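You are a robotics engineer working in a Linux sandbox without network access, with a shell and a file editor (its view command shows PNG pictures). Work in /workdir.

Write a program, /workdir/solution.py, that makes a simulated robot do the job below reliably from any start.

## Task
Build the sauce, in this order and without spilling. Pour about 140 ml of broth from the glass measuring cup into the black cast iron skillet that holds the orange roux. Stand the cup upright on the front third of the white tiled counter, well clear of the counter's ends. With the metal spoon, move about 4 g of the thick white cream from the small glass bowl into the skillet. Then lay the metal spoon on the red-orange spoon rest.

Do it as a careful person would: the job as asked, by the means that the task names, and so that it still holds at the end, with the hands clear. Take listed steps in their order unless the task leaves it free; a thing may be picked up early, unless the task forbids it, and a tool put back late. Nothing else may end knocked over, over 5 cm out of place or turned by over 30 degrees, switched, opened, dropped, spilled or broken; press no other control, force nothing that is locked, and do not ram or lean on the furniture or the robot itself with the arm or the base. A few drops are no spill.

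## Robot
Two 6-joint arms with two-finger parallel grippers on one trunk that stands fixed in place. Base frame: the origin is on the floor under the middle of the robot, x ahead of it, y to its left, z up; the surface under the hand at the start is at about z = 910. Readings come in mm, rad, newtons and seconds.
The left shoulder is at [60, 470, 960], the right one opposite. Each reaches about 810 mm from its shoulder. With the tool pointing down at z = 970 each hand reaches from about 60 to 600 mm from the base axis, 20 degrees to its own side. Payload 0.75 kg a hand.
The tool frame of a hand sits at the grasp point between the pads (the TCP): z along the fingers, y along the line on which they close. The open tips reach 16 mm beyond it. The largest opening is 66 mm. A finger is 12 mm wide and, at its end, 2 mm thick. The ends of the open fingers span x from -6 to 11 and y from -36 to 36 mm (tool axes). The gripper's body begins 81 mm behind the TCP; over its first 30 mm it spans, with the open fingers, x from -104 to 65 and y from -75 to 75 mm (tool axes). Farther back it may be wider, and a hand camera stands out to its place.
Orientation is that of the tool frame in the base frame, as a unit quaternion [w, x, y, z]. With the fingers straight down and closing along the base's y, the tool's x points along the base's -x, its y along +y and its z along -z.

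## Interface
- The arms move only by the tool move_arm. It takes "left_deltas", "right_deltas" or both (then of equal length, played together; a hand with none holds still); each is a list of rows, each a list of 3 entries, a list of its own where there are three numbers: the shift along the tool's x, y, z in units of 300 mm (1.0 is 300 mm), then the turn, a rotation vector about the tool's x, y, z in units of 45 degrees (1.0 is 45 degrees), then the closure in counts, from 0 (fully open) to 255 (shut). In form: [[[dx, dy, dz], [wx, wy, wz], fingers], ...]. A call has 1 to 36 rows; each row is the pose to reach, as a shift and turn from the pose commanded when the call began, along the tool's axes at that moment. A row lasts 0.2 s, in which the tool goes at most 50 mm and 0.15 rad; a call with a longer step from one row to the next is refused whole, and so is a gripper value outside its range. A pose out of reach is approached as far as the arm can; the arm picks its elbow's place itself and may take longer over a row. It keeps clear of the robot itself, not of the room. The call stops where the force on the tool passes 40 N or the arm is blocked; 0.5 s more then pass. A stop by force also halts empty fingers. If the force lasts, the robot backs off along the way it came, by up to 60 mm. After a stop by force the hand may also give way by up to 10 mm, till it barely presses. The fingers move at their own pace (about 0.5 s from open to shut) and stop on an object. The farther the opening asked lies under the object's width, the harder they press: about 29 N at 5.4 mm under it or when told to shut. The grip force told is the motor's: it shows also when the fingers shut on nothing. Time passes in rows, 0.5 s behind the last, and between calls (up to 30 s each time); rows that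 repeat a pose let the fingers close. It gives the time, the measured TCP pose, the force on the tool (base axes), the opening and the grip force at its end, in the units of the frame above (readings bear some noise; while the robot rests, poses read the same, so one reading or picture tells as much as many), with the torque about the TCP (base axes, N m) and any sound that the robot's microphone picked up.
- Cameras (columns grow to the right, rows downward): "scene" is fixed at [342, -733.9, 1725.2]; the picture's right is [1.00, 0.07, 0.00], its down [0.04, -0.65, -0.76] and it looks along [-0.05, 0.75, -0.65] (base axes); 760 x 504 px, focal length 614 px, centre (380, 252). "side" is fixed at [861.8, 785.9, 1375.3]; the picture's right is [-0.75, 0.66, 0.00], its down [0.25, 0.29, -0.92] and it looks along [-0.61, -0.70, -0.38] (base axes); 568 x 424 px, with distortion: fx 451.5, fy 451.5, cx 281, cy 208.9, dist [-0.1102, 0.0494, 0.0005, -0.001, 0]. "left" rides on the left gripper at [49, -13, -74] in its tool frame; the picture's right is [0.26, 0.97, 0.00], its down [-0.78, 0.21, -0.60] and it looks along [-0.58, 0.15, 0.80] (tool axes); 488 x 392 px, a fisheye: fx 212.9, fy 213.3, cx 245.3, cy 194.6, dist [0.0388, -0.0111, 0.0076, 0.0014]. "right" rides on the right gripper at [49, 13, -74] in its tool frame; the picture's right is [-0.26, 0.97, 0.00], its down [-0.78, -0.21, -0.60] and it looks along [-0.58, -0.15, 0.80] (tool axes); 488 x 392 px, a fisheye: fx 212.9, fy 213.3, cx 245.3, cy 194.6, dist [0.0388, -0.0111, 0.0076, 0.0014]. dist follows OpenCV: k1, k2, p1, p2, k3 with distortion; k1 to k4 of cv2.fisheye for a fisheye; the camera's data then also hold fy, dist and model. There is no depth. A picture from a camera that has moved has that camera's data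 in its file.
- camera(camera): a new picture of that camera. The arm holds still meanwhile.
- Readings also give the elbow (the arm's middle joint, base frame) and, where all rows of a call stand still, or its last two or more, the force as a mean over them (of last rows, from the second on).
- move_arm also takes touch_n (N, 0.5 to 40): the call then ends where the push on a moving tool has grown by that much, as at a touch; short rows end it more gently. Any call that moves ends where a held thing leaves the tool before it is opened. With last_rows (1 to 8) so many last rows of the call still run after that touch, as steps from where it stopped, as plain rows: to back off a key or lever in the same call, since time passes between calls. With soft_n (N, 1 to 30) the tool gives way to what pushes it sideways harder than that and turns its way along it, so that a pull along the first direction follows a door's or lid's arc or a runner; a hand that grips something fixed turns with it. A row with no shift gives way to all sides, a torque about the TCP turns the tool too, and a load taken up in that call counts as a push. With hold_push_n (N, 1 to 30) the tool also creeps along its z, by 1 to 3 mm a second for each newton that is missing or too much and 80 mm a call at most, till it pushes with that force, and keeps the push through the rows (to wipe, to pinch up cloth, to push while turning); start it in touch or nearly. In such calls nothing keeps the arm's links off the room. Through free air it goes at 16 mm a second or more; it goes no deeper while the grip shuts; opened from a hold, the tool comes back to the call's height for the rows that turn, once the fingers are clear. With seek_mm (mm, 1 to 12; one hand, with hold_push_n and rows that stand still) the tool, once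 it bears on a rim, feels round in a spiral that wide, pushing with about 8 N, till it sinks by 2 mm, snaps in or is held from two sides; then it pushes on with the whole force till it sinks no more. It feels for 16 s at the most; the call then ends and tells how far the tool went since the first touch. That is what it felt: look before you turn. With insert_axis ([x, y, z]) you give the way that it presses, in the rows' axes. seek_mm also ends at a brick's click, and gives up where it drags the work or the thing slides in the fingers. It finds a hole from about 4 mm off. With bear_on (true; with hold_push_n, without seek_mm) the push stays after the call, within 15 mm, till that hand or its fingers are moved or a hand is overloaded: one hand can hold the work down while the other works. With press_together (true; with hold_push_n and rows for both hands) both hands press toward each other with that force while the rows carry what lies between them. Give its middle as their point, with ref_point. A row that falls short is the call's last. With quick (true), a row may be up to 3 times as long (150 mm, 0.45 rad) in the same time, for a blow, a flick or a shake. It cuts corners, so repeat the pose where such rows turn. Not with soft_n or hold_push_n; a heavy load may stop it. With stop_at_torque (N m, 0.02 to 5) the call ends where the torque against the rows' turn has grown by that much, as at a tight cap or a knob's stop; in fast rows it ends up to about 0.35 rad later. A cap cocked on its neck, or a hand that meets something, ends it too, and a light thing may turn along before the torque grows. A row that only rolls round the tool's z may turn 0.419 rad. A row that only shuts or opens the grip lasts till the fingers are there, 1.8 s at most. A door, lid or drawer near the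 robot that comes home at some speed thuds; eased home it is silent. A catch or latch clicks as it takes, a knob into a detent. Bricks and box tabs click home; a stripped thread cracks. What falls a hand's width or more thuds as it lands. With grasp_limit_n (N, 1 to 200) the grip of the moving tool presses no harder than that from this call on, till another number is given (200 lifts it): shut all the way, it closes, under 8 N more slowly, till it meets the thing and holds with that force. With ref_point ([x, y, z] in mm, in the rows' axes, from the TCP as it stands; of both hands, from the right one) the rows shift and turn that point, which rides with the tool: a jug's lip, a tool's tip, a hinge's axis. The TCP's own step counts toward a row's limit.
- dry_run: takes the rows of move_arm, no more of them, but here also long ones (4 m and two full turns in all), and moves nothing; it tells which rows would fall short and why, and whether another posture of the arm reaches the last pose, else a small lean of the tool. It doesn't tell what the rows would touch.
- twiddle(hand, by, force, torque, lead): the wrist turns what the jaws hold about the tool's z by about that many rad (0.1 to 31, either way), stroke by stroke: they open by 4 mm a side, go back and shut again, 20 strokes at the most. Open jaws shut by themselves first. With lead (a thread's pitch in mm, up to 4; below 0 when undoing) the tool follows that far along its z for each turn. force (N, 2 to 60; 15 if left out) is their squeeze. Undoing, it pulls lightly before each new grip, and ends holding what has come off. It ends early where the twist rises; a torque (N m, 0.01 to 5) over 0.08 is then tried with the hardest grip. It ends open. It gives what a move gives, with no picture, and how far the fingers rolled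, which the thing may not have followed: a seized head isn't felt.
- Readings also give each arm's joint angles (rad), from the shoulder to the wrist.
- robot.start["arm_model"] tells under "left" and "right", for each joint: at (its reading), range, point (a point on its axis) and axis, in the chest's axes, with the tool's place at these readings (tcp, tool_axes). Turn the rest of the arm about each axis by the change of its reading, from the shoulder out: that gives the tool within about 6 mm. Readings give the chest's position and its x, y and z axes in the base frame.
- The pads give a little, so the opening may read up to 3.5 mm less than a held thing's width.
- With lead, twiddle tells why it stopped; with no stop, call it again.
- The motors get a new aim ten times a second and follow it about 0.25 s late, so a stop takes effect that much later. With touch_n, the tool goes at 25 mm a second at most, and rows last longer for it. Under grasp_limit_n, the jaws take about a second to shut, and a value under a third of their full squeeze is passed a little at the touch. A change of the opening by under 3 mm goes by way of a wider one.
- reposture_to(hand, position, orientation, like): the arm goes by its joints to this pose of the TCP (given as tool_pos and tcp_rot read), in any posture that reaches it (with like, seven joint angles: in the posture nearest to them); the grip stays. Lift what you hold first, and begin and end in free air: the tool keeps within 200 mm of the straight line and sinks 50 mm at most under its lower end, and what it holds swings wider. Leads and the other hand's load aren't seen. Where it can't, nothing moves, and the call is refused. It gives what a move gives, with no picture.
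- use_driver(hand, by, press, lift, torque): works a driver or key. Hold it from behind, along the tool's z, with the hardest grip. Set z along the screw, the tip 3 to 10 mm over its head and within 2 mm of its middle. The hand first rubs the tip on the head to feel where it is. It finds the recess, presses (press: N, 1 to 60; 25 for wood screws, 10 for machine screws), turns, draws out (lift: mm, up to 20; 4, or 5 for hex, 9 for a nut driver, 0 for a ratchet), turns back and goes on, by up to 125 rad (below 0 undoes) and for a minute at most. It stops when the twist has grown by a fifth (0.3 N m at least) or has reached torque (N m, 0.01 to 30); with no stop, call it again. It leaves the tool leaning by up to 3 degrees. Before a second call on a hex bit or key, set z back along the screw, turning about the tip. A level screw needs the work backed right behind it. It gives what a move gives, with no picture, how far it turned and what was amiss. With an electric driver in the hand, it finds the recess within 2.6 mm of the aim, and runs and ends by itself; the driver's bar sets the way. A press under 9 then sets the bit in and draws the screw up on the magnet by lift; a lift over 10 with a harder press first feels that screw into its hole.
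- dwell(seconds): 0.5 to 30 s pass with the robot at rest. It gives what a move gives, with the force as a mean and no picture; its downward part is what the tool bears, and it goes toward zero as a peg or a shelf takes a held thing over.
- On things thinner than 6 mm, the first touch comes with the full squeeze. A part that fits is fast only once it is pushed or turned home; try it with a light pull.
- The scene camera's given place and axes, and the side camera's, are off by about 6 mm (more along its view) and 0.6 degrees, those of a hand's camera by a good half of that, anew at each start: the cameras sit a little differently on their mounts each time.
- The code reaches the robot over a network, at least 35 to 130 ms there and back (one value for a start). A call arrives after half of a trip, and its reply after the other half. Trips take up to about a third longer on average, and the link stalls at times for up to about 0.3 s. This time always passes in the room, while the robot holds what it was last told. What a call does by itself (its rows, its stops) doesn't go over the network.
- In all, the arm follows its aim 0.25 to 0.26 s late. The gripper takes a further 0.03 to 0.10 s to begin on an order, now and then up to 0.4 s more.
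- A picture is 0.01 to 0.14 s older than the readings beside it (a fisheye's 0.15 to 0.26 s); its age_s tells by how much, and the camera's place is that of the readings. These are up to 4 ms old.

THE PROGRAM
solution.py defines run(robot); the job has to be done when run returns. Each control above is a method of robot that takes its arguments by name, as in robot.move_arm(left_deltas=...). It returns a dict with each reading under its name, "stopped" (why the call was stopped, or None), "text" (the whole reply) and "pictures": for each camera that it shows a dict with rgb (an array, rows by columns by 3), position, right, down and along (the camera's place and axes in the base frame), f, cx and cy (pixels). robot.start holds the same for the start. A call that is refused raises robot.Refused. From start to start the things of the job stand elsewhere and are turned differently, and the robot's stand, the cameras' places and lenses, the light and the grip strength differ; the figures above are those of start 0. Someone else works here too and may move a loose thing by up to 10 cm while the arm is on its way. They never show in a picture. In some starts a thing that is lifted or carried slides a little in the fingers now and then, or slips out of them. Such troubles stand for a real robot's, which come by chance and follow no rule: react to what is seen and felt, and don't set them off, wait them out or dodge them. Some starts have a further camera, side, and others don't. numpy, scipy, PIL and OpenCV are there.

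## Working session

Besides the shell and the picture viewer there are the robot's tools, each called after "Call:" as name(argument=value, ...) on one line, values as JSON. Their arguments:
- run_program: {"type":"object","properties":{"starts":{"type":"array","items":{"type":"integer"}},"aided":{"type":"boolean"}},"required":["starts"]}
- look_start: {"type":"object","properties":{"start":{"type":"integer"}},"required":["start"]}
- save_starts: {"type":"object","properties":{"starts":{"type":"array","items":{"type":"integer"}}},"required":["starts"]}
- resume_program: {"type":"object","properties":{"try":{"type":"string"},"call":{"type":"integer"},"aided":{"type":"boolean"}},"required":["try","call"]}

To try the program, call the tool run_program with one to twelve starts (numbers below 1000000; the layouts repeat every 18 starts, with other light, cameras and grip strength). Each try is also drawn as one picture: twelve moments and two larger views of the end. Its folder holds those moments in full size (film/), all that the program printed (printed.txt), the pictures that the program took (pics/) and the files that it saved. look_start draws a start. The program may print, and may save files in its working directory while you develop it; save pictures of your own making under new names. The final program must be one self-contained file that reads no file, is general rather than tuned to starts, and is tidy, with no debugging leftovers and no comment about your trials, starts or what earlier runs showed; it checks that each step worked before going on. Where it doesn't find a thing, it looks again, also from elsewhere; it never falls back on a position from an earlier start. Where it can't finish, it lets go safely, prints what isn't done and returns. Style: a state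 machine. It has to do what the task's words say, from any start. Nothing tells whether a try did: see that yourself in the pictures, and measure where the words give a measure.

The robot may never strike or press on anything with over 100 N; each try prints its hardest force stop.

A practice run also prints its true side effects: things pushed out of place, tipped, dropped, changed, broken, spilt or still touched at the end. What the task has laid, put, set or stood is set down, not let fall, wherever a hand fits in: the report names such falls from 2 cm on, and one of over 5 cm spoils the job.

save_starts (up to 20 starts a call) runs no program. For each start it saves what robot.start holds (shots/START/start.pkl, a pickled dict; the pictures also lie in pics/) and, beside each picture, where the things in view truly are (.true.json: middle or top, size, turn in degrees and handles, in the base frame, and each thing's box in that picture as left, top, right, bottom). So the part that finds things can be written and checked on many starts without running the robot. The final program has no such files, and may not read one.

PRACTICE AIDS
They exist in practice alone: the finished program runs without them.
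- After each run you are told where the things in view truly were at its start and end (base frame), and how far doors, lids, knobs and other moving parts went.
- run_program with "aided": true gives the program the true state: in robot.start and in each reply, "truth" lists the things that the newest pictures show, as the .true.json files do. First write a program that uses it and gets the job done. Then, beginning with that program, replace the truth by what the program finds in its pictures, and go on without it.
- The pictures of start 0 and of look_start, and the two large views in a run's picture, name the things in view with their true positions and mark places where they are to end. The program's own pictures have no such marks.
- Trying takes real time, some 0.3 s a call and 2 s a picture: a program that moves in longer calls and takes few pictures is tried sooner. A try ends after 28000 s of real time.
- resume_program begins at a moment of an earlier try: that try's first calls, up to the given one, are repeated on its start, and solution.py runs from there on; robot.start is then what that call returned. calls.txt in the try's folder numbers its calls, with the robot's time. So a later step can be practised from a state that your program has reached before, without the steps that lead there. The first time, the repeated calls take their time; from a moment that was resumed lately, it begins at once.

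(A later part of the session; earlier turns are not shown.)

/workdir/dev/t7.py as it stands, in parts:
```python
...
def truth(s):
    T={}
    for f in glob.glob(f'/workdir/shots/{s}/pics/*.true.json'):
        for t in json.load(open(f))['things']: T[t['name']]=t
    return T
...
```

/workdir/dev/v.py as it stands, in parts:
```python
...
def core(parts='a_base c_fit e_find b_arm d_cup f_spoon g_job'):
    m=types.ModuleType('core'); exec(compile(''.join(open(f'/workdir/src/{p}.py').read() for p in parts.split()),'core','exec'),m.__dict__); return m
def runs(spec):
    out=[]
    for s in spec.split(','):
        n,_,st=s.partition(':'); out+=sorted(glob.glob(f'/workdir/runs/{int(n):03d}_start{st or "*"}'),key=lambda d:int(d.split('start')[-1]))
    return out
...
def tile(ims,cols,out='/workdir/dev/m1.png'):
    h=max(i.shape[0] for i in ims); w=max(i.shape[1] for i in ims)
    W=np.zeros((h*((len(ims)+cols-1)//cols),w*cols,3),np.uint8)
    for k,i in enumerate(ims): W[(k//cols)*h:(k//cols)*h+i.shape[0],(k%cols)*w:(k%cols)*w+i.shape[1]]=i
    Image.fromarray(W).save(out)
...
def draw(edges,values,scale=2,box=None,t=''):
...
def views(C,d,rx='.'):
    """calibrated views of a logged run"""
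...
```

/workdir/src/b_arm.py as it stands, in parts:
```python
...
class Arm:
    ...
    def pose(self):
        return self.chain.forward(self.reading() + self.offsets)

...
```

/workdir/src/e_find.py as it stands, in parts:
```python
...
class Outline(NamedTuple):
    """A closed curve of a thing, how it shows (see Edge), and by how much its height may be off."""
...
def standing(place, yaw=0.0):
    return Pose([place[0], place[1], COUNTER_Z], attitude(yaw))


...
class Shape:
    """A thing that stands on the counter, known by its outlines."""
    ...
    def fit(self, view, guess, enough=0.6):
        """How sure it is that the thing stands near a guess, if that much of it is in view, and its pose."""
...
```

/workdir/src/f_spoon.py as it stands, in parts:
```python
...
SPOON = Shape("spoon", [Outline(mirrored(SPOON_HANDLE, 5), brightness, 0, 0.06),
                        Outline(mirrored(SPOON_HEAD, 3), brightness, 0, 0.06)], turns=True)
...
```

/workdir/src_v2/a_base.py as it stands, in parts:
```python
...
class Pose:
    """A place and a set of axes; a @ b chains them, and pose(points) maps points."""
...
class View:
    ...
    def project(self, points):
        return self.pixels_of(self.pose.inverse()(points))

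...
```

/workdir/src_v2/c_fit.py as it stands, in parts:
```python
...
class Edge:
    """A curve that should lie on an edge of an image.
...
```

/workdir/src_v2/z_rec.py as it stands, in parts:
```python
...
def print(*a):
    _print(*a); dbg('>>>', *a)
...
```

```bash
cd /workdir; sed -n 1,300p src/g_job.py
```

```text
# ---------------------------------------------------------------- the job

SURVEY = [((370, 420, 1150), -10, 86, 0), ((350, 260, 1150), 20, 45, 50), ((350, 140, 1150), -30, 84, -20),
          ((350, 130, 1150), -100, 48, -120), ((400, 290, 1150), -30, 42, -160), ((360, 330, 1150), -20, 90, -100)]
SURVEY_SHIFTS = [(0, 0, 0), (-40, 70, 10), (10, -25, -20)]
TRIES = 5


class Job:
    """The state machine: each state does one step, checks it, and returns the next state."""

    def __init__(self, robot):
        self.robot = robot
        self.right, self.left = Arm(robot, "right"), Arm(robot, "left")
        self.cup = self.pan = self.left_pan = self.spoon = self.bowl = self.rest = self.cup_place = None
        self.cup_hold = self.spoon_hold = self.first_level = self.dip_z = None
        self.level, self.lip_setback, self.load, self.cream = 70.0, 0.0, 0.0, 0.0
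        self.undone = ["the broth is not poured", "the cup is not stood at the front of the counter",
                       "the cream is not in the skillet", "the spoon is not on its rest"]

    def run(self):
        state, visits, failures = self.find_spoon, Counter(), Counter()
        while state is not None:
            visits[state.__name__] += 1
            try:
                if visits[state.__name__] > 3 * TRIES:
                    raise Trouble("the job makes no headway")
                state = state()
            except (Trouble, self.robot.Refused) as trouble:
                print(f"{state.__name__}: {trouble}")
                failures[state.__name__] += 1
                resume = self.let_go()
                tries = 2 if state in (self.find_cup, self.find_spoon) else TRIES
                state = resume if failures[state.__name__] < tries else None
        print("Not done: " + "; ".join(self.undone) + "." if self.undone else "The sauce is built.")

    def let_go(self):
        """Puts down what a hand holds, clears the hand, and tells from which state the job can go on."""
        for _ in range(3):
            try:
                (self.put_spoon_back if self.cup_done() else self.put_cup_down)()
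                break
            except (Trouble, self.robot.Refused) as trouble:
                print(f"while letting go: {trouble}")
        return self.find_spoon if self.cup_done() or self.spoon is None else self.find_cup

    # ------------------------------------------------------------ looking and moving

    def park(self, arm):
        arm.swing(Pose([280, arm.chain.shoulder[1], 1160], tool_axes(0, 90)))

    def rise(self, arm):
        if arm.goal().pos[2] < COUNTER_Z + 120:
            arm.go(arm.goal() @ Pose([0, 0, -60]))
        arm.grip = OPEN
        arm.lift(220)

    def survey(self, arm, *shapes):
        """Views of the counter on the arm's side, and the things in them; if one is missing, from elsewhere."""
        side = np.sign(arm.chain.shoulder[1])
        self.park(self.left if arm is self.right else self.right)
        for shift in SURVEY_SHIFTS:
            views = []
            for place, yaw, pitch, roll in SURVEY:
                arm.swing(Pose(np.add(place, shift) * [1, side, 1], tool_axes(side * yaw, pitch, side * roll)))
                views.append(arm.look())
            try:
                if not arm.calibrated:
                    arm.calibrate(views)
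                return views, *(self.find(shape, views) for shape in shapes)
            except Trouble as trouble:
                print(f"survey: {trouble}")
        raise Trouble(f"looking again on the {arm.side} has not helped")

    @staticmethod
    def find(shape, views, guess=None, enough=0.6):
        best = max((shape.sight(view, guess, enough) for view in views), key=lambda sighting: sighting.sureness)
        if best.sureness < SURE:
            raise Trouble(f"the {shape.name} is not seen")
        return best.pose

    @staticmethod
    def hover(arm, place, short, height, pitch):
        """Brings the camera, uppermost on the hand, to a height over a place or so far short of it."""
        yaw = bearing(place - arm.chain.shoulder)
        eye = place - short * heading(yaw) + height * UP
        arm.swing(Pose.placing(arm.mount.pos, eye, tool_axes(yaw + np.copysign(20, arm.aim[5]), pitch, 180)), 0.7)

    @staticmethod
    def within_wrist_range(arm, poses_at):
        """The least turn away from the ideal heading at which the wrist reaches all of some poses on one side."""
        for swerve in sorted(range(-16, 17), key=abs):
            solutions = [arm.solve(pose, 0.07) for pose in poses_at(swerve)]
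            if all(angles is not None for angles in solutions) and np.ptp([q[5] for q in solutions]) < 2:
                return swerve
        raise Trouble(f"it is out of the {arm.side} arm's reach")

    # ------------------------------------------------------------ the broth

    def poured(self):
        return cup_volume(self.first_level or self.level) - cup_volume(self.level)

    def broth_missing(self):
        return self.poured() < 0.88 * BROTH_ML

    def cup_done(self):
        return len(self.undone) <= 2

    def find_cup(self):
        views, self.pan, self.cup = self.survey(self.right, pan_shape(self.poured()), cup_shape(self.level))
        if self.cup_place is None:
            self.cup_place = place_for_cup(views, self.cup, self.pan)
        return self.check_pan

    def check_pan(self):
        """Looks at the skillet with both hands; the left one stays, to watch it while the cup hides it."""
        self.hover(self.right, self.pan.pos, 120, 270, 50)
        self.hover(self.left, self.pan.pos, 150, 290, 48)
        self.pan = self.find(pan_shape(self.poured()), [self.right.look()], self.pan)
        self.left_pan = self.find(pan_shape(self.poured()), [self.left.look()], self.pan)
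        dbg('pan', self.pan.pos, self.left_pan.pos)
        return self.check_cup

    def check_cup(self):
        """Looks straight down on the standing cup, to see what is left to do with it."""
        for _ in range(3):
            self.hover(self.right, self.cup.pos, 0, 255, 72)
            view = self.right.look()
            self.cup = self.find(cup_shape(self.level), [view], self.cup)
            if apart(self.cup.pos, view.pose.pos) < 25:
                break
        self.cup, self.level = measure_standing_cup(view, self.cup, self.level)
        self.first_level = self.first_level or self.level
        dbg('standing', self.cup.pos, self.cup.yaw, self.level, self.poured())
        if self.broth_missing() or apart(self.cup.pos, self.cup_place) > 50:
            return self.take_cup
        print(f"{self.poured():.0f} ml of broth are poured, and the cup stands upright.")
        self.undone = self.undone[-2:]
        self.park(self.right)
        return self.take_spoon

    def take_cup(self):
        arm, shape = self.right, cup_shape(self.level)

        def grasp(swerve, back=0.0):
            return self.cup @ Pose.about(CUP_BAR, attitude(swerve)) @ CUP_GRASP @ Pose([0, 0, -back])

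        swerve = self.within_wrist_range(arm, lambda turned: [grasp(turned), grasp(turned, 100)])
        if abs(arm.solve(grasp(swerve, 100))[5] - arm.aim[5]) > 1:
            arm.swing(grasp(swerve, 100).shifted(100 * UP))
        for back, grip in ((100, OPEN), (50, AJAR)):
            arm.grip = grip
            arm.go(grasp(swerve, back))
            arm.settle(3)
            seen = shape.sight(arm.look(), self.cup, 0.4)
            dbg('before', seen.sureness, seen.pose.pos - self.cup.pos, swerve)
            if seen.sureness < 0.35 or apart(seen.pose.pos, self.cup.pos) > 12:
                self.cup = seen.pose if seen.sureness > SURE else self.cup
                self.rise(arm)
                return self.check_cup
            self.cup = Pose(seen.pose.pos, self.cup.rot)
        for push in (8, 13, 18):
            arm.go(grasp(swerve).shifted(push * heading(self.cup.yaw)), step=10, learn=False)
            arm.set_grip(SHUT, 5)
            if 2.5 < arm.width() <= 4.9:
                break
            arm.set_grip(AJAR)
        else:
            raise Trouble("the cup's handle does not come to lie behind the pads")
        hold = (Pose.about(CUP_BAR, attitude(swerve)) @ CUP_GRASP).inverse()
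        seen = measure_held_cup(arm.look(), hold, self.level, 0.2, CUP_BAR, [2, 1, 2, 3, 0.4, 0.3])
        dbg('held', seen.support, seen.hold.inverse()(FINGERTIP), seen.level)
        self.cup_hold = seen.hold if seen.support > HELD_SURE else hold
        self.cup = standing((arm.goal() @ self.cup_hold).pos, (arm.goal() @ self.cup_hold).yaw)
        self.carry_cup(self.cup.pos + 30 * UP, self.cup.yaw, step=10)
        self.watch_cup()
        if abs((CUP_GRASP @ self.cup_hold).pitch) > 8:
            raise Trouble("the cup hangs askew in the fingers")
        self.carry_cup(self.cup.pos + 80 * UP, self.cup.yaw, step=20)
        return self.pour if self.broth_missing() else self.stand_cup

    def carry_cup(self, place, yaw, **options):
        self.right.go(Pose(place, attitude(yaw)) @ self.cup_hold.inverse(), **options)

    def feel_cup(self):
        if not 1.5 < self.right.width() < 6.2:
            raise Trouble("the cup's handle has slipped from behind the pads")

    def watch_cup(self, level_spread=0.5):
        """Looks at the held cup, notes how far it has slid, and gives the broth's level."""
        self.feel_cup()
        view = self.right.look()
        seen = track_held_cup(view, self.cup_hold, self.level, level_spread)
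        dbg('watch', seen.support, self.right.width(), seen.hold.inverse()(FINGERTIP), (view.tool @ seen.hold).pitch, (CUP_GRASP @ seen.hold).pitch, self.level, seen.level)
        if seen.support < HELD_SURE:
            return self.level
        self.cup_hold = seen.hold
        return seen.level

    def watch_pan(self):
        """Takes note if the skillet has been moved since the left hand last saw it."""
        view = self.left.look().without((self.right.pose() @ self.cup_hold)(CUP_BODY))
        before, self.left_pan = self.left_pan, self.find(pan_shape(self.poured()), [view], self.left_pan)
        shift = (self.left_pan.pos - before.pos) * [1, 1, 0]
        dbg('pan shift', shift)
        self.pan = self.pan.shifted(shift)
        return np.linalg.norm(shift) > 8

    def cup_tilt(self):
        return (self.right.goal() @ self.cup_hold).pitch

    def cup_heading(self, place):
        return bearing(place - self.right.chain.shoulder) + np.copysign(13, self.right.aim[5])

    def pouring(self, tilt):
        """The tool's pose with the cup's lip over the skillet and its foot clear of the skillet's rim and handle."""
        yaw, angle = self.cup_heading(self.pan.pos), np.radians(tilt)
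        lip = self.pan.pos - self.lip_setback * heading(yaw) + (64 + 96 * np.cos(angle) - 19 * np.sin(angle)) * UP
        return Pose.placing(CUP_LIP, lip, attitude(yaw, tilt)) @ self.cup_hold.inverse()

    def bring_cup_over_pan(self):
        """Holds the cup upright, with its lip as near to the skillet's middle as the wrist can pour from."""
        for _ in range(3):
            self.feel_cup()
            for self.lip_setback in range(20, 86, 5):
                if self.right.solve(self.pouring(51), 0.02) is not None:
                    break
            dbg('setback', self.lip_setback)
            self.right.go(self.pouring(0).shifted(8 * UP), step=25)
            if not self.watch_pan():
                return
        raise Trouble("the skillet does not stay where it was seen")

    def tip_cup(self, tilt, rate, hold=1):
        """Tips the cup to a tilt, at about so many degrees a second, in stages of two seconds at most."""
        start = self.cup_tilt()
        stages = int(abs(tilt - start) / rate / 2) + 1
        for stage in range(stages):
            shares = (stage + ease(int(abs(tilt - start) / rate * 5 / stages) + 2)) / stages
            self.right.trace([self.pouring(start + (tilt - start) * t) for t in shares],
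                             hold=hold if stage == stages - 1 else 0, learn=stage == stages - 1)

    def pour(self):
        """Pours most of the broth at once and the rest in small steps, reading the level after each."""
        self.bring_cup_over_pan()
        self.feel_cup()
        self.tip_cup(tilt_keeping(self.level) - 5, 12)
        self.watch_cup()
        tilt, hold = tilt_keeping(cup_level(cup_volume(self.level) - 0.85 * (BROTH_ML - self.poured()))), 8
        for _ in range(12):
            self.tip_cup(tilt, 6, hold)
            reached = (self.right.pose() @ self.cup_hold).pitch
            self.level = min(self.level, level_kept(reached))
            self.level = self.watch_cup(3)
            missing = BROTH_ML - self.poured()
            dbg('tilted', tilt, reached, self.level, self.poured())
            if missing < 7:
                break
            tilt, hold = self.cup_tilt() + min(2.6, (missing - 4) / 13), 4
        self.tip_cup(0, 14)
        return self.stand_cup

    def stand_cup(self):
        if apart(self.cup_place, self.pan.pos) < 200:
            self.cup_place[1] = self.pan.pos[1] - 200
        self.cup = standing(self.cup_place)
        self.put_cup_down()
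        return self.check_cup

    def put_cup_down(self):
        """Sets the held cup upright at the place of self.cup, and takes the hand off it."""
        arm = self.right
        if self.cup_hold is not None and arm.width() > 1.5:
            if self.cup_tilt() > 12:
                self.level = min(self.level, level_kept(self.cup_tilt()))
                self.tip_cup(0, 14)
            place, yaw = self.cup.pos, self.cup_heading(self.cup.pos)
            self.carry_cup(place + 80 * UP, yaw, step=25)
            self.carry_cup(place + 30 * UP, yaw, step=20)
            with suppress(Trouble):
                self.level = self.watch_cup(2)
            self.carry_cup(place + 12 * UP, yaw, step=12)
            with suppress(Trouble):
                self.carry_cup(place - 4 * UP, yaw, step=6, learn=False)
            self.cup = standing(place, yaw)
        self.cup_hold = None
        if arm.grip == SHUT:
            arm.set_grip(AJAR)
            arm.go(arm.goal() @ Pose([0, 0, -50]), step=20)
        self.rise(arm)

    # ------------------------------------------------------------ the cream

    def cream_missing(self):
        return self.cream < 0.7 * CREAM_G

    def find_spoon(self):
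        _, self.spoon, self.rest, self.bowl = self.survey(self.left, SPOON, REST, BOWL)
```

```bash
cd /workdir; sed -n 300,600p src/g_job.py
```

```text
        _, self.spoon, self.rest, self.bowl = self.survey(self.left, SPOON, REST, BOWL)
        return self.take_spoon if self.cup_done() else self.find_cup

    def at_spoon(self, spoon, height, grasp=SPOON_GRASP):
        """The tool's pose for a spoon that lies so, or above it, turned as little as the wrist needs."""
        arm = self.left

        def poses_at(swerve):
            tool = spoon @ Pose.about(grasp(FINGERTIP), attitude(swerve)) @ grasp
            return [tool, arm.raised(tool, 130)]

        tool = poses_at(self.within_wrist_range(arm, poses_at))[0]
        return arm.raised(tool, height) if height > 0 else tool.shifted(height * UP)

    def move_left(self, goal, **options):
        """Goes straight where the wrist's range allows it, and else round by the joints, high up."""
        arm = self.left
        end = arm.solve(goal)
        if end is None or abs(end[5] - arm.aim[5]) > 0.8 or arm.goal().angle_to(goal) > 0.8:
            arm.lift(145)
            arm.swing(arm.raised(goal, COUNTER_Z + 145 - goal.pos[2]), 0.7)
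        arm.go(goal, **options)

    def vessels(self):
        return [(self.bowl.pos, 58, 45), (self.left_pan.pos, 130, 52)]

    def room_for(self, spoon, grasp):
        return clearance((spoon @ grasp)(NARROW_HAND), self.vessels())

    def lies_well(self, spoon, margin):
        """Whether the hand has the room and the reach to lift a spoon that lies so."""
        tools = (spoon @ Pose.about(SPOON_PINCH, attitude(swerve)) @ SPOON_GRASP for swerve in (0, 15))
        return (min(clearance(spoon(SPOON_BODY), self.vessels()), self.room_for(spoon, SPOON_GRASP)) > margin
                and any(self.left.solve(tool.shifted((30 + 2 * margin) * UP), 0.07) is not None for tool in tools))

    def choose_grasp(self):
        """The proper grasp if the spoon lies well; else one to pull it by that keeps off bowl and skillet."""
        if self.lies_well(self.spoon, 2):
            return SPOON_GRASP
        for grasp in sorted(SPOON_PULLS, key=lambda each: -min(6, self.room_for(self.spoon, each))):
            with suppress(Trouble):
                self.at_spoon(self.spoon, 0, grasp)
                if self.room_for(self.spoon, grasp) > -4:
                    return grasp
        raise Trouble("the hand cannot get at the spoon")

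    def look_at_spoon(self, height, grasp):
        """Looks at the lying spoon from a height; tells whether it still lies where it did."""
        arm = self.left
        arm.grip = OPEN if height > 100 else NARROW
        self.move_left(self.at_spoon(self.spoon, height, grasp))
        arm.settle(4 if height > 20 else 1.5)
        view = arm.look()
        if height > 100:
            with suppress(Trouble):
                self.bowl = self.find(BOWL, [view], self.bowl, 0.4)
        seen = SPOON.sight(view, self.spoon)
        dbg('lying', height, seen.sureness, seen.pose.pos, seen.pose.yaw, self.bowl.pos, self.room_for(seen.pose, grasp), ([SPOON_GRASP] + SPOON_PULLS).index(grasp))
        if seen.sureness < SURE:
            if height > 100:
                raise Trouble("the spoon is not seen")
            return False
        before, self.spoon = self.spoon, seen.pose
        return apart(before.pos, self.spoon.pos) < (20 if height > 100 else 8) and before.angle_to(self.spoon) < 0.2

    def take_spoon(self):
        """Comes down on the spoon in stages, and begins again from above if it has been moved."""
        for _ in range(5):
            self.left.lift(130)
            if not self.look_at_spoon(130, self.choose_grasp()):
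                continue
            grasp = self.choose_grasp()
            if all(self.look_at_spoon(height, grasp) for height in ([45, 16] if grasp is SPOON_GRASP else [45])):
                return self.pinch_spoon if grasp is SPOON_GRASP else self.pull_spoon_clear(grasp)
        raise Trouble("the spoon does not stay where it was seen")

    def pull_spoon_clear(self, grasp):
        """Draws the spoon over the counter to the nearest place where it can be taken properly."""
        arm, front = self.left, self.cup_place[0] - CUP_SETBACK
        tool, radial = self.at_spoon(self.spoon, 0, grasp), self.spoon.pos - arm.chain.shoulder
        rest = [(self.rest([x, 0, 0]), radius, 20) for x, radius in REST_DRUMS]
        for shift in sorted(grid(range(-90, 91, 10), range(-90, 91, 10), [0]), key=np.linalg.norm):
            pull = Pose.about(self.spoon.pos, attitude(bearing(radial + shift) - bearing(radial)), shift)
            spoon = pull @ self.spoon
            if (spoon([[-35, 0, 0], SPOON_DISH])[:, 0].min() > front + 25 and clearance(spoon(SPOON_BODY), rest) > 3
                    and self.lies_well(spoon, 12) and arm.chain.inverse(pull @ tool, arm.aim, 0.02)[1]):
                break
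        else:
            raise Trouble("there is no room to take the spoon")
        dbg('pull', shift)
        arm.go(tool, step=10)
        arm.settle(1.5)
        arm.set_grip(SHUT, 4)
        arm.go((pull @ tool).shifted(3 * UP), step=10)
        arm.go(pull @ tool, learn=False)
        self.spoon = spoon
        self.put_spoon_back()
        return self.take_spoon

    def pinch_spoon(self):
        """Shuts the fingers on the spoon's neck, each time lower, until it lies behind the pads; then lifts it."""
        arm, height = self.left, 0.0
        for _ in range(5):
            arm.go(self.at_spoon(self.spoon, height), step=8)
            arm.settle(1.2)
            arm.set_grip(SHUT, 4)
            if arm.width() < 3.8:
                break
            height += 2 if arm.width() > 7 else -1.6
            arm.set_grip(NARROW)
        else:
            raise Trouble("the spoon's neck does not come to lie behind the pads")
        self.spoon_hold = SPOON_GRASP.inverse()
        arm.go(arm.goal().shifted(18 * UP), step=12)
        self.watch_spoon(SPOON_SLIDE[1:])
        arm.lift(135)
        return self.scoop if self.cream_missing() else self.lay_spoon

    def watch_spoon(self, spreads=SPOON_SLIDE):
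        """Looks at the held spoon and notes how far it has slid; gives the view, and the view without the spoon."""
        if not 2.2 < self.left.width() < 4.3:
            raise Trouble("the spoon's neck is not behind the pads")
        view = self.left.look()
        for spread in spreads:
            hold, support = measure_held_spoon(view, self.spoon_hold, spread)
            if support > 0.65:
                break
        dbg('spoon', support, self.left.width(), (SPOON_GRASP @ hold)(SPOON_TIP), (SPOON_GRASP @ hold).pitch, np.degrees(turn_vector((SPOON_GRASP @ hold).rot))[0])
        if support < 0.45 or abs((SPOON_GRASP @ hold).pitch) > 10:
            raise Trouble("the spoon has turned in the fingers")
        self.spoon_hold = hold
        return view, view.without(*[(view.tool @ hold)(outline.points) for outline in SPOON.outlines])

    def spooning(self, point, place, yaw, tilt, roll=0.0):
        """The tool's pose with a point of the spoon at a place."""
        return Pose.placing(point, place, attitude(yaw, tilt, roll)) @ self.spoon_hold.inverse()

    def spoon_heading(self, place):
        return bearing(place - self.left.chain.shoulder) + 34

    def in_bowl(self, ahead, height, tilt):
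        """The tool's pose with the spoon's tip so far beyond the bowl's middle and so high over the cream."""
        yaw = self.spoon_heading(self.bowl.pos)
        return self.spooning(SPOON_TIP, self.bowl.pos + ahead * heading(yaw) + (CREAM_Z + height) * UP, yaw, tilt)

    def over(self, place, tilt, roll=0.0):
        """The tool's pose with the spoon's head well over a place on the counter."""
        return self.spooning(SPOON_DISH, place + 115 * UP, self.spoon_heading(place) - 0.5 * roll, tilt, roll)

    def watch_bowl(self):
        """Brings the spoon's tip close over the cream, and makes sure of the bowl's place on the way."""
        for _ in range(3):
            if self.dip_z is None:
                self.move_left(self.over(self.bowl.pos + 75 * heading(self.spoon_heading(self.bowl.pos) + 90), 8))
                self.bowl = self.find(BOWL, [self.watch_spoon()[1]], self.bowl, 0.4)
                self.left.go(self.in_bowl(26, 58, 18), about=self.spoon_hold(SPOON_TIP), hold=0, learn=False)
            self.left.go(self.in_bowl(26, 16, 30), about=self.spoon_hold(SPOON_TIP))
            seen = BOWL.fit(self.watch_spoon()[1], self.bowl)
            dbg('bowl', seen.support, seen.pose.pos - self.bowl.pos)
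            if seen.support > 0.35:
                self.bowl = seen.pose
                self.dip_z = self.dip_z or self.bowl.pos[2] + CREAM_Z - DIP_DEPTH
                return
            self.dip_z = None
        raise Trouble("the bowl does not stay where it was seen")

    def dip(self):
        """Dips the spoon, raises its tip to dip_z, and brings it out briskly, as the cream slides off a slow one."""
        arm, depth = self.left, float(np.clip(self.bowl.pos[2] + CREAM_Z - self.dip_z, 3, 15))
        arm.trace([self.in_bowl(26 + 3 * t, 16 - (19 + depth) * t, 30) for t in [*ease(5), 1, 1]]
                  + [self.in_bowl(29, 3 * t - 3 - depth, 30) for t in ease(3)], hold=3, learn=False)
        dbg('dipped', self.dip_z, (arm.pose() @ self.spoon_hold)(SPOON_TIP)[2], self.bowl.pos[2] + CREAM_Z)
        arm.trace([self.in_bowl(30, 45 - depth, 22), self.in_bowl(32, 55, 3), self.in_bowl(33, 68, -8),
                   self.in_bowl(33, 76, -14)], hold=7, learn=False, quick=True)

    def scoop(self):
        """Dips the spoon, each time deeper or less deep, until it bears the cream that is missing."""
        wanted, self.dip_z = CREAM_G - self.cream, None
        for attempt in range(8):
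            self.watch_bowl()
            self.dip()
            self.load = cream_on_spoon(self.watch_spoon()[0], self.spoon_hold)
            dbg('load', self.load)
            if abs(self.load - wanted) < 0.7 + 0.06 * attempt:
                return self.drop_cream
            self.dip_z += float(np.clip((self.load - wanted) / GRAMS_PER_MM, -2, 2))
        raise Trouble("the spoon does not take up the right amount of cream")

    def carry_spoon(self, place, tilt, roll=0.0, **options):
        self.left.go(self.over(place, tilt, roll), about=self.spoon_hold(SPOON_DISH), **{"swivel": 0.13, **options})

    def empty_spoon(self, place):
        """Rolls the spoon on its side over a place until the cream has dropped off."""
        for _ in range(3):
            self.carry_spoon(place, 0, 90, hold=16)
            self.carry_spoon(place, -8, swivel=0.28, quick=True)
            self.load = cream_on_spoon(self.watch_spoon()[0], self.spoon_hold)
            if self.load < 0.5:
                return
        raise Trouble("the cream does not leave the spoon")

    def drop_place(self):
        """A place in the near half of the skillet that the spoon can be brought over."""
        inward = unit((self.left.chain.shoulder - self.left_pan.pos) * [1, 1, 0])
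        places = [self.left_pan.pos + way * inward for way in (42, 52, 62, 72)]
        return next((at for at in places if self.left.solve(self.over(at, -8), 0.15) is not None), places[-1])

    def drop_cream(self):
        for _ in range(3):
            before, place = self.left_pan.pos, self.drop_place()
            self.carry_spoon(place, -8)
            view, around = self.watch_spoon()
            self.left_pan = self.find(pan_shape(self.poured()), [around], self.left_pan, 0.3)
            dbg('pan', self.left_pan.pos - before)
            if apart(before, self.left_pan.pos) < 20:
                break
        else:
            raise Trouble("the skillet does not stay where it was seen")
        self.load = (self.load + (cream_on_spoon(view, self.spoon_hold) or self.load)) / 2
        dbg('load', self.load)
        self.cream += self.load
        self.empty_spoon(place)
        if self.cream_missing():
            return self.scoop
        print(f"{self.cream:.1f} g of cream are in the skillet.")
        self.undone = self.undone[-1:]
        return self.lay_spoon

    def laying_grasp(self):
        """The tool on the spoon, at its first slant: a spoon that has turned is turned back by what it is laid on."""
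        return Pose.placing(FINGERTIP, self.spoon_hold.inverse()(FINGERTIP), SPOON_GRASP.rot)

    def lay_spoon(self):
        arm, heights = self.left, [130, 55]
        for _ in range(8):
            self.move_left(self.at_spoon(self.rest, heights[0], self.laying_grasp()))
            _, around = self.watch_spoon()
            before, self.rest = self.rest, self.find(REST, [around], self.rest, 0.3)
            if apart(before.pos, self.rest.pos) > 25 or before.angle_to(self.rest) > 0.2:
                arm.lift(140)
                heights = [130, 55]
            elif len(heights) > 1:
                heights.pop(0)
            else:
                break
        else:
            raise Trouble("the spoon rest does not stay where it was seen")
        self.spoon = self.rest.shifted(4 * UP)
        self.put_spoon_back()
        return self.check_spoon

    def put_spoon_back(self):
        """Lays the held spoon at the pose of self.spoon, and takes the hand off it."""
        arm = self.left
        if self.spoon_hold is not None and arm.width() > 0.8:
            if self.load > 0.5:
                self.load = 0.0
                self.carry_spoon(self.bowl.pos, -8)
                self.empty_spoon(self.bowl.pos)
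            grasp = self.laying_grasp()
            if apart(arm.goal().pos, self.spoon.pos) > 50:
                self.move_left(self.at_spoon(self.spoon, 130, grasp))
            arm.go(self.at_spoon(self.spoon, 22, grasp), step=15)
            with suppress(Trouble):
                arm.go(self.at_spoon(self.spoon, -1, grasp), step=8, learn=False)
        self.spoon_hold = None
        if arm.grip == SHUT:
            arm.set_grip(185)
        arm.lift(70, step=15)
        arm.grip = OPEN
        arm.lift(150)

    def check_spoon(self):
        view = self.left.look()
        self.rest, self.spoon = self.find(REST, [view], self.rest), self.find(SPOON, [view], self.spoon)
        lying = self.rest.inverse() @ self.spoon
        if np.hypot(*lying.pos[:2]) > 25 or abs(lying.yaw) > 15:
            raise Trouble("the spoon does not lie on its rest")
        self.undone = []
        with suppress(Trouble):
            self.park(self.left)


def run(robot):
    Job(robot).run()
```

```bash
cd /workdir; cat dev/v.py; cat dev/d.sh; cat dev/ed.py; ls runs | tail -30; dev/d.sh 041 103 | tail -30 | cut -c1-220
```

```text
import sys,glob,re,pickle,numpy as np,cv2,types
from PIL import Image
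np.set_printoptions(suppress=True,linewidth=220,precision=2)
def core(parts='a_base c_fit e_find b_arm d_cup f_spoon g_job'):
    m=types.ModuleType('core'); exec(compile(''.join(open(f'/workdir/src/{p}.py').read() for p in parts.split()),'core','exec'),m.__dict__); return m
def runs(spec):
    out=[]
    for s in spec.split(','):
        n,_,st=s.partition(':'); out+=sorted(glob.glob(f'/workdir/runs/{int(n):03d}_start{st or "*"}'),key=lambda d:int(d.split('start')[-1]))
    return out
def load(d): return pickle.load(open(d+'/log.pkl','rb'))
def pics(d,rx='.'):
    P=[e for e in load(d) if e['kind']=='camera']
    for i,e in enumerate(P): e['i']=i; e['pic']=e['r']['pictures'][e['kw']['camera']]; e['run']=d.split('/')[-1]
    return [e for e in P if re.search(rx,e['kw']['camera'][0]+':'+e['tag'])]
def label(im,t,c=(0,255,0)):
    im=np.ascontiguousarray(np.clip(im,0,255).astype(np.uint8))
    if im.ndim==2: im=np.dstack([im]*3)
    cv2.putText(im,t,(3,13),0,.45,c); return im
def tile(ims,cols,out='/workdir/dev/m1.png'):
    h=max(i.shape[0] for i in ims); w=max(i.shape[1] for i in ims)
    W=np.zeros((h*((len(ims)+cols-1)//cols),w*cols,3),np.uint8)
    for k,i in enumerate(ims): W[(k//cols)*h:(k//cols)*h+i.shape[0],(k%cols)*w:(k%cols)*w+i.shape[1]]=i
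    Image.fromarray(W).save(out)
if __name__=='__main__':
    ims=[]; sc=float(sys.argv[4])
    for d in runs(sys.argv[1]):
        for e in pics(d,sys.argv[2]):
            im=e['pic']['rgb']
            if len(sys.argv)>5: x0,y0,x1,y1=map(int,sys.argv[5:9]); im=im[y0:y1,x0:x1]
            ims.append(label(cv2.resize(im,None,fx=sc,fy=sc,interpolation=cv2.INTER_CUBIC if sc>1 else cv2.INTER_AREA),f"{e['run'].split('start')[-1]}/{e['i']} {e['tag']}"))
    tile(ims,int(sys.argv[3]))
def draw(edges,values,scale=2,box=None,t=''):
    v=edges[0].view; im=cv2.resize(np.clip(v.rgb,0,255).astype(np.uint8),None,fx=scale,fy=scale,interpolation=cv2.INTER_CUBIC)
    for e in edges:
        n,f,vis,w=e.search(values,2); p=e.pixels(values); near=np.abs(((p-f)*n).sum(1))<1.2
        for a,vi,ww,ne in zip(p,vis,w,near):
            if np.abs(a).max()<2000: cv2.circle(im,tuple(np.round(((a+.5)*scale-.5)*16).astype(int)),16,(0,200,0) if vi and ww>.5 and ne else (0,0,255) if vi else (255,0,255),-1,cv2.LINE_AA,4)
    if box is not None:
        x0,y0,x1,y1=[int(b*scale) for b in box]; im=im[max(y0,0):y1,max(x0,0):x1]
    return label(im,t,(0,160,0))
class _R: pass
def views(C,d,rx='.'):
    """calibrated views of a logged run"""
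    import os
    L=load(d); P=pics(d); s=int(d.split('start')[-1])
    r=_R(); r.start=pickle.load(open(d+'/start.pkl','rb')) if os.path.exists(d+'/start.pkl') else pickle.load(open(f'/workdir/shots/{s}/start.pkl','rb'))
    arms={h:C.Arm(r,h) for h in('left','right')}; out=[]
    def mk(e):
        a=arms[e['side']]; a.reply={e['side']+'_width':e['width']}; v=C.View(e['pic'],e['reading']); a.place(v); v.e=e; v.name=f"{s}/{e['i']} {e['tag']}"; v.arm=a; v.truth=e['truth']; return v
    f=d+'/cal.pkl'
    if os.path.exists(f):
        for h,(o,p,R) in pickle.load(open(f,'rb')).items(): arms[h].offsets=o; arms[h].mount=C.Pose(p,R)
    else:
        for h,a in arms.items():
            S=[mk(e) for e in P if e['side']==h and (e['tag'].lower()=='survey' or ('023_' in d and e['i'] in(10,11,18,19,23,26,28)))]
            if S:
                fm=C.fit_mount; C.fit_mount=lambda V,m:fm([v for v in V if v.e['tag'].lower()=='survey'],m); pl=a.place
                def place(v): a.reply={h+'_width':v.e['width']}; pl(v)
                a.place=place; a.calibrate(S); C.fit_mount=fm; a.place=pl
        pickle.dump({h:(a.offsets,a.mount.pos,a.mount.rot) for h,a in arms.items()},open(f,'wb'))
    return [mk(e) for e in P if re.search(rx,e['side'][0]+':'+e['tag'])]
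#!/bin/sh
# d.sh RUN START [regex]
grep -v 'survey\|rise' /workdir/runs/$(printf %03d $1)_start$2/debug.txt | sed 's/ q \[[^]]*\]//; s/rot \[[^]]*\]//; s/\.0\b//g; s/  */ /g' | grep -E "${3:-.}" | cut -c1-200
def sub(f,a,b,n=1):
    f='/workdir/src/'+f
    s=open(f).read(); assert s.count(a)>=1,(f,a); open(f,'w').write(s.replace(a,b) if n==0 else s.replace(a,b,n))
def between(f,a,b,new):
    f='/workdir/src/'+f
    s=open(f).read(); i=s.index(a); j=s.index(b,i); open(f,'w').write(s[:i]+new+s[j:])
038_start22
038_start25
038_start27
039_start10
039_start12
039_start14
039_start15
039_start18
039_start2
039_start21
039_start22
039_start25
039_start26
039_start27
039_start30
040_start10
040_start14
040_start2
040_start21
040_start22
040_start26
040_start30
041_start100
041_start101
041_start102
041_start103
041_start104
041_start105
041_start106
041_start22grep: /workdir/runs/033_start103/debug.txt: No such file or directory
```

```bash
cd /workdir; dev/d.sh 41 103 | tail -50; cat runs/041_start103/printed.txt | tail -20; python dev/v.py 41:103 'check_spoon|lay_spoon' 3 1
```

```text
spoon 0.9 3.4 [93.57 0.34 15.62] -1.22 5.24
 #101 t=170 w14 l lay_spoon.move_left aim [412.3 483.6 985. ] err [-1. -1.4 2. ] F [1.3, 0.8, 7.1] w 3.4 ([404, 485, 980], -3, 5, 969)
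 [pic 36 call 102 left lay_spoon.watch_spoon] ([404, 485, 980], -3, 5, 969)
spoon 0.81 3.4 [93.51 0.4 16.12] -1.52 5.94
 #103 t=172.9 w9 l lay_spoon.put_spoon_back aim [413. 484. 956.8] err [ 1.1 -0.6 1.5] F [2.3, 0.1, 7.3] w 3.4 ([407, 486, 952], -4, 5, 941)
 #104 t=175.8 w11 l lay_spoon.put_spoon_back aim [413. 484. 933.8] err [ 1. -0.3 -0.3] F [2.5, -0.7, 6.6] w 3.4 ([407, 486, 927], -4, 5, 916)
 #105 t=178 w7 l lay_spoon.put_spoon_back aim [413. 484. 933.8] err [ 0.8 -0.7 -0.6] F [3.7, 0.1, 2] w 18.2 ([407, 483, 923], -3, 17, 908)
 #106 t=179.8 w5 l lay_spoon.put_spoon_back aim [412.9 484. 980. ] err [-0.3 1.1 -2. ] F [1.2, 0, -9.3] w 18.2 ([407, 483, 923], -3, 17, 908)
 #107 t=181.4 w4 l lay_spoon.put_spoon_back aim [ 412.9 484. 1060. ] err [-1.8 1.2 -0.1] F [0.9, -1.4, -9.6] w 65.9 ([407, 483, 923], -3, 17, 908)
 [pic 37 call 108 left check_spoon] ([407, 483, 923], -3, 17, 908)
>>> check_spoon: the spoon is not seen
 #122 t=208.2 w23 l take_spoon.look_at_spoon.move_left aim [ 408. 480.1 1057.6] err [-1.1 -0.3 -1.6] F [12.5, -0.9, 6.5] w 65.9 ([407, 483, 923], -3, 17, 908)
 #123 t=209.4 w12 l take_spoon.look_at_spoon.move_left aim [ 408. 480.1 1057.6] err [ 0. 0.8 -1.3] F [3.2, 1.9, -3.8] w 65.9 ([407, 483, 923], -3, 17, 908)
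 [pic 44 call 124 left take_spoon.look_at_spoon] ([407, 483, 923], -3, 17, 908)
lying 130 0.52 [408.63 481.49 910.23] -4.59 [428.24 208.21 910.55] 151.63 0
 #125 t=212 w7 l take_spoon.<genexpr>.look_at_spoon.move_left aim [413.1 481.1 973. ] err [ 1.2 -2.3 -0. ] F [2.2, 0.8, 8.3] w 22.2 ([407, 483, 923], -3, 17, 908)
 [pic 45 call 126 left take_spoon.<genexpr>.look_at_spoon] ([407, 483, 923], -3, 17, 908)
lying 45 0.47 [408.38 480.65 910.09] -4.56 [428.24 208.21 910.55] 150.81 0
 #127 t=214.2 w5 l take_spoon aim [ 413.1 481.1 1040. ] err [-0.9 0.7 -2. ] F [0.2, -0.3, -9.3] w 22.2 ([407, 483, 923], -3, 17, 908)
 #128 t=215.3 w3 l take_spoon.look_at_spoon.move_left aim [ 413.1 481.1 1058. ] err [-0.6 1.5 -1.4] F [2, 1.3, -9.2] w 65.9 ([407, 483, 923], -3, 17, 908)
 [pic 46 call 129 left take_spoon.look_at_spoon] ([407, 483, 923], -3, 17, 908)
lying 130 0.48 [408.84 481.56 909.89] -4.29 [428.24 208.21 910.55] 151.72 0
>>> take_spoon: the spoon is not seen
 #130 t=217.5 w5 l let_go.put_spoon_back aim [ 413. 481.1 1060. ] err [ 0.1 -0.5 0.6] F [-11, -1.7, -8] w 65.9 ([407, 483, 923], -3, 17, 908)
 #144 t=243.4 w24 l take_spoon.look_at_spoon.move_left aim [ 408.8 480.8 1057.4] err [ 0.5 -1. -0.7] F [12.8, 0.1, 6.1] w 65.9 ([407, 483, 923], -3, 17, 908)
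 #145 t=244.6 w14 l take_spoon.look_at_spoon.move_left aim [ 408.8 480.8 1057.4] err [-0.3 0.5 -0.9] F [8.8, 1.4, 3.3] w 65.9 ([407, 483, 923], -3, 17, 908)
 [pic 53 call 146 left take_spoon.look_at_spoon] ([407, 483, 923], -3, 17, 908)
lying 130 0.5 [407.85 481.32 910.14] -4.53 [428.46 208.22 910.53] 151.5 0
>>> take_spoon: the spoon is not seen
 #147 t=246.7 w5 l let_go.put_spoon_back aim [ 408.8 480.8 1060. ] err [-0.6 0.7 -1.4] F [1.2, 1, -10] w 65.9 ([407, 483, 923], -3, 17, 908)
 #161 t=271.7 w17 l take_spoon.look_at_spoon.move_left aim [ 409.7 480.6 1057.6] err [ 0.3 -1.2 -1.2] F [11.3, 1, 5] w 65.9 ([407, 483, 923], -3, 17, 908)
 #162 t=272.9 w6 l take_spoon.look_at_spoon.move_left aim [ 409.7 480.6 1057.6] err [ 0.4 0. -1. ] F [11.6, -0.7, 4.8] w 65.9 ([407, 483, 923], -3, 17, 908)
 [pic 60 call 163 left take_spoon.look_at_spoon] ([407, 483, 923], -3, 17, 908)
lying 130 0.49 [408.42 481.31 909.96] -4.38 [428.37 208.19 910.39] 151.5 0
>>> take_spoon: the spoon is not seen
 #164 t=274.9 w6 l let_go.put_spoon_back aim [ 409.7 480.6 1060. ] err [-0.4 1.2 -0.9] F [1.1, -0.7, -8.3] w 65.9 ([407, 483, 923], -3, 17, 908)
 #178 t=300.7 w27 l take_spoon.look_at_spoon.move_left aim [ 407.9 480.7 1057.3] err [ 0.4 0.3 -1.4] F [12.4, -0.3, 6.4] w 65.9 ([407, 483, 923], -3, 17, 908)
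 #179 t=301.9 w3 l take_spoon.look_at_spoon.move_left aim [ 407.9 480.7 1057.3] err [ 0.1 0.9 -0.2] F [12, 1.6, 5.1] w 65.9 ([407, 483, 923], -3, 17, 908)
 [pic 67 call 180 left take_spoon.look_at_spoon] ([407, 483, 923], -3, 17, 908)
lying 130 0.49 [407.75 481.7 909.71] -4.68 [428.83 208.12 910.74] 151.99 0
>>> take_spoon: the spoon is not seen
 #181 t=304 w5 l let_go.put_spoon_back aim [ 407.9 480.7 1060. ] err [-0.2 -1.1 0.2] F [0.5, -0.8, -7.4] w 65.9 ([407, 483, 923], -3, 17, 908)
 #195 t=329.6 w16 l take_spoon.look_at_spoon.move_left aim [ 408.4 480.1 1057.8] err [ 0.8 0.1 -1.6] F [12.2, -0.8, 6.4] w 65.9 ([407, 483, 923], -3, 17, 908)
 #196 t=330.8 w2 l take_spoon.look_at_spoon.move_left aim [ 408.4 480.1 1057.8] err [-0.6 1.1 -0.9] F [12.8, 1.3, 5.7] w 65.9 ([407, 483, 923], -3, 17, 908)
 [pic 74 call 197 left take_spoon.look_at_spoon] ([407, 483, 923], -3, 17, 908)
lying 130 0.49 [408.12 481.27 910.31] -4.5 [428.12 208.36 910.91] 151.29 0
>>> take_spoon: the spoon is not seen
 #198 t=332.9 w4 l let_go.put_spoon_back aim [ 408.4 480.1 1060. ] err [-0.2 0.6 -0.6] F [-10.7, -1.4, -8.5] w 65.9 ([407, 483, 923], -3, 17, 908)
>>> Not done: the spoon is not on its rest.
>>> wall 2540 began 00:42:13
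140 ml of broth are poured, and the cup stands upright.
3.8 g of cream are in the skillet.
check_spoon: the spoon is not seen
take_spoon: the spoon is not seen
take_spoon: the spoon is not seen
take_spoon: the spoon is not seen
take_spoon: the spoon is not seen
take_spoon: the spoon is not seen
Not done: the spoon is not on its rest.
wall 2540 began 00:42:13
```

View /workdir/dev/m1.png

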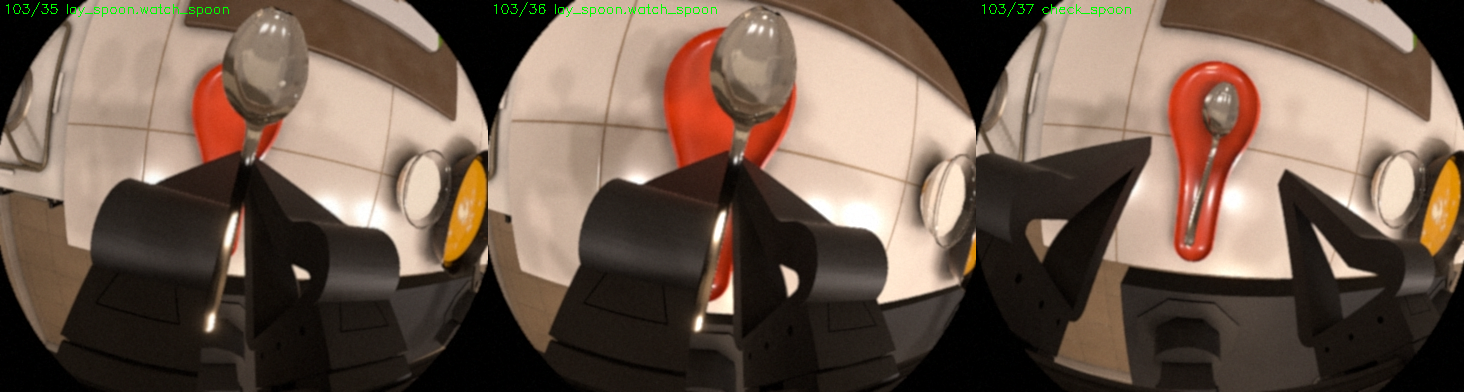

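```bash
cd /workdir/dev; cat > t50.py <<'E'
from v import *
C=core()
def green(v): return v.rgb[...,1]/255
def shp(f,c): return C.Shape('spoon',[C.Outline(o.points,f,0,c) for o in C.SPOON.outlines],turns=True)
S={'b':C.SPOON,'g':shp(green,0.06),'g5':shp(green,0.05)}
rows=[]
for d in runs(sys.argv[1]):
    for v in views(C,d,'l:.*(look_at_spoon|check_spoon)'):
        t=v.truth.get('spoon')
        if not t: continue
        g=C.standing(t['centre'],t['yaw'])
        j=v.e['job'].get('spoon')
        g=C.Pose(*j); g.pos[2]=910
        if np.hypot(*(g.pos[:2]-np.array(t['centre'][:2])))>20: continue
        r=[s.fit(v,g).sureness for s in S.values()]
        rest=v.truth.get('spoon rest'); on=rest and np.hypot(*(np.array(rest['centre'][:2])-t['centre'][:2]))<30
        rows.append([on]+r)
        if on or min(r)<0.7: print(d[-12:],v.name,on,np.round(r,2))
R=np.array(rows,float)
for on in (0,1): print(on,(R[:,0]==on).sum(),'min',R[R[:,0]==on,1:].min(0),'mean',R[R[:,0]==on,1:].mean(0))
E
time python t50.py 40,41
```

```text
s/040_start2 2/31 take_spoon.<genexpr>.look_at_spoon False [0.7  0.7  0.72]
s/040_start2 2/42 check_spoon True [0.53 0.56 0.59]
/040_start10 10/29 take_spoon.<genexpr>.look_at_spoon False [0.69 0.7  0.72]
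/040_start10 10/38 check_spoon True [0.7  0.5  0.56]
/040_start14 14/42 check_spoon True [0.57 0.62 0.66]
/040_start21 21/37 check_spoon True [0.64 0.64 0.67]
/040_start22 22/30 take_spoon.<genexpr>.look_at_spoon False [0.41 0.41 0.41]
/040_start26 26/27 take_spoon.<genexpr>.look_at_spoon False [0.67 0.69 0.73]
/040_start26 26/28 take_spoon.<genexpr>.look_at_spoon False [0.69 0.71 0.73]
/040_start26 26/39 check_spoon True [0.58 0.6  0.65]
/040_start30 30/35 check_spoon True [0.68 0.68 0.71]
/041_start22 22/28 take_spoon.<genexpr>.look_at_spoon False [0.7  0.68 0.69]
/041_start22 22/41 check_spoon True [0.85 0.59 0.65]
041_start100 100/28 take_spoon.<genexpr>.look_at_spoon False [0.7  0.71 0.74]
041_start100 100/37 check_spoon True [0.54 0.49 0.5 ]
041_start101 101/27 take_spoon.<genexpr>.look_at_spoon False [0.7  0.71 0.72]
041_start101 101/28 take_spoon.<genexpr>.look_at_spoon False [0.65 0.66 0.67]
041_start101 101/39 check_spoon True [0.57 0.57 0.61]
041_start102 102/28 take_spoon.<genexpr>.look_at_spoon False [0.67 0.69 0.7 ]
041_start102 102/37 check_spoon True [0.69 0.7  0.72]
041_start103 103/27 take_spoon.<genexpr>.look_at_spoon False [0.61 0.63 0.67]
041_start103 103/28 take_spoon.<genexpr>.look_at_spoon False [0.64 0.63 0.66]
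041_start103 103/37 check_spoon True [0.52 0.49 0.51]
041_start103 103/44 take_spoon.look_at_spoon True [0.52 0.49 0.52]
041_start103 103/45 take_spoon.<genexpr>.look_at_spoon True [0.47 0.42 0.45]
041_start103 103/46 take_spoon.look_at_spoon True [0.49 0.48 0.53]
041_start103 103/53 take_spoon.look_at_spoon True [0.49 0.49 0.52]
041_start103 103/60 take_spoon.look_at_spoon True [0.49 0.49 0.52]
041_start103 103/67 take_spoon.look_at_spoon True [0.48 0.47 0.51]
041_start103 103/74 take_spoon.look_at_spoon True [0.49 0.49 0.5 ]
041_start104 104/43 check_spoon True [0.65 0.6  0.63]
041_start105 105/38 check_spoon True [0.6  0.39 0.45]
041_start106 106/45 check_spoon True [0.61 0.64 0.66]
0 46 min [0.41 0.41 0.41] mean [0.76 0.76 0.77]
1 21 min [0.47 0.39 0.45] mean [0.58 0.54 0.58]
real	0m12.602s
user	0m23.774s
sys	0m0.315s
```

```bash
cd /workdir/dev; cat > t51.py <<'E'
from v import *
C=core()
def shp(f,c,s=0,dz=0): return C.Shape('spoon',[C.Outline(o.points+[0,0,dz],f,s,c,o.slack) for o in C.SPOON.outlines],turns=True)
S={'b':C.SPOON,'r':shp(C.redness,0.15,1),'w':shp(C.warmth,0.15,1),'w4':shp(C.warmth,0.15,1,3),'w1':shp(C.warmth,0.1,1,3),'r4':shp(C.redness,0.15,1,3)}
rows=[];ims=[]
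for d in runs(sys.argv[1]):
    for v in views(C,d,'l:.*(check_spoon)'):
        t=v.truth.get('spoon')
        j=v.e['job'].get('spoon')
        g=C.Pose(*j); g.pos[2]=910
        r=[s.fit(v,g) for s in S.values()]
        print(d[-12:],v.name,np.round([x.sureness for x in r],2),np.round(r[3].pose.pos,0),round(r[3].pose.yaw),t['centre'],t['yaw'])
        for k in (0,3):
            s=list(S.values())[k]
            E=[C.Edge(v,o.image(v),lambda x,o=o,k=k:r[k].pose(o.points),o.sign,o.contrast) for o in s.outlines]
            c=v.project(r[k].pose.pos)
            ims.append(draw(E,np.zeros(1),2,(c[0]-45,c[1]-110,c[0]+45,c[1]+110),v.name[:7]+' %.2f'%r[k].sureness))
tile(ims[-20:],10)
E
time python t51.py 40,41
```

```text
s/040_start2 2/42 check_spoon [0.53 0.   0.42 0.39 0.46 0.44] [427. 466. 911.] 94 [419.0, 468.0, 923.0] 89.0
/040_start10 10/38 check_spoon [0.7  0.45 0.32 0.32 0.41 0.45] [402. 422. 909.] 177 [402.0, 415.0, 926.0] 173.0
/040_start14 14/42 check_spoon [0.57 0.58 0.56 0.57 0.61 0.6 ] [405. 487. 910.] 1 [407.0, 486.0, 923.0] -3.0
/040_start21 21/37 check_spoon [0.64 0.46 0.23 0.21 0.34 0.48] [416. 438. 910.] 0 [406.0, 434.0, 923.0] 3.0
/040_start26 26/39 check_spoon [0.58 0.49 0.55 0.54 0.56 0.53] [341. 498. 910.] 5 [340.0, 503.0, 923.0] 0.0
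/040_start30 30/35 check_spoon [0.68 0.   0.18 0.44 0.23 0.52] [406. 529. 909.] 4 [407.0, 535.0, 926.0] 0.0
/041_start22 22/41 check_spoon [0.85 0.51 0.32 0.33 0.46 0.52] [392. 515. 910.] -138 [389.0, 523.0, 926.0] -133.0
041_start100 100/37 check_spoon [0.54 0.   0.   0.19 0.   0.  ] [403. 425. 910.] 179 [403.0, 420.0, 926.0] 176.0
041_start101 101/39 check_spoon [0.57 0.46 0.38 0.4  0.49 0.47] [368. 533. 910.] 4 [357.0, 538.0, 923.0] 0.0
041_start102 102/37 check_spoon [0.69 0.27 0.49 0.5  0.54 0.47] [406. 529. 910.] 3 [407.0, 534.0, 923.0] -1.0
041_start103 103/37 check_spoon [0.52 0.47 0.36 0.35 0.46 0.44] [407. 478. 909.] 0 [407.0, 483.0, 923.0] -3.0
041_start104 104/43 check_spoon [0.65 0.41 0.37 0.36 0.4  0.4 ] [407. 485. 909.] 0 [408.0, 483.0, 923.0] -2.0
041_start105 105/38 check_spoon [0.6  0.43 0.31 0.31 0.39 0.42] [386. 475. 910.] -176 [383.0, 471.0, 926.0] 179.0
041_start106 106/45 check_spoon [0.61 0.57 0.51 0.52 0.58 0.58] [413. 326. 910.] 5 [406.0, 335.0, 926.0] 0.0
real	0m5.832s
user	0m10.461s
sys	0m0.242s
```

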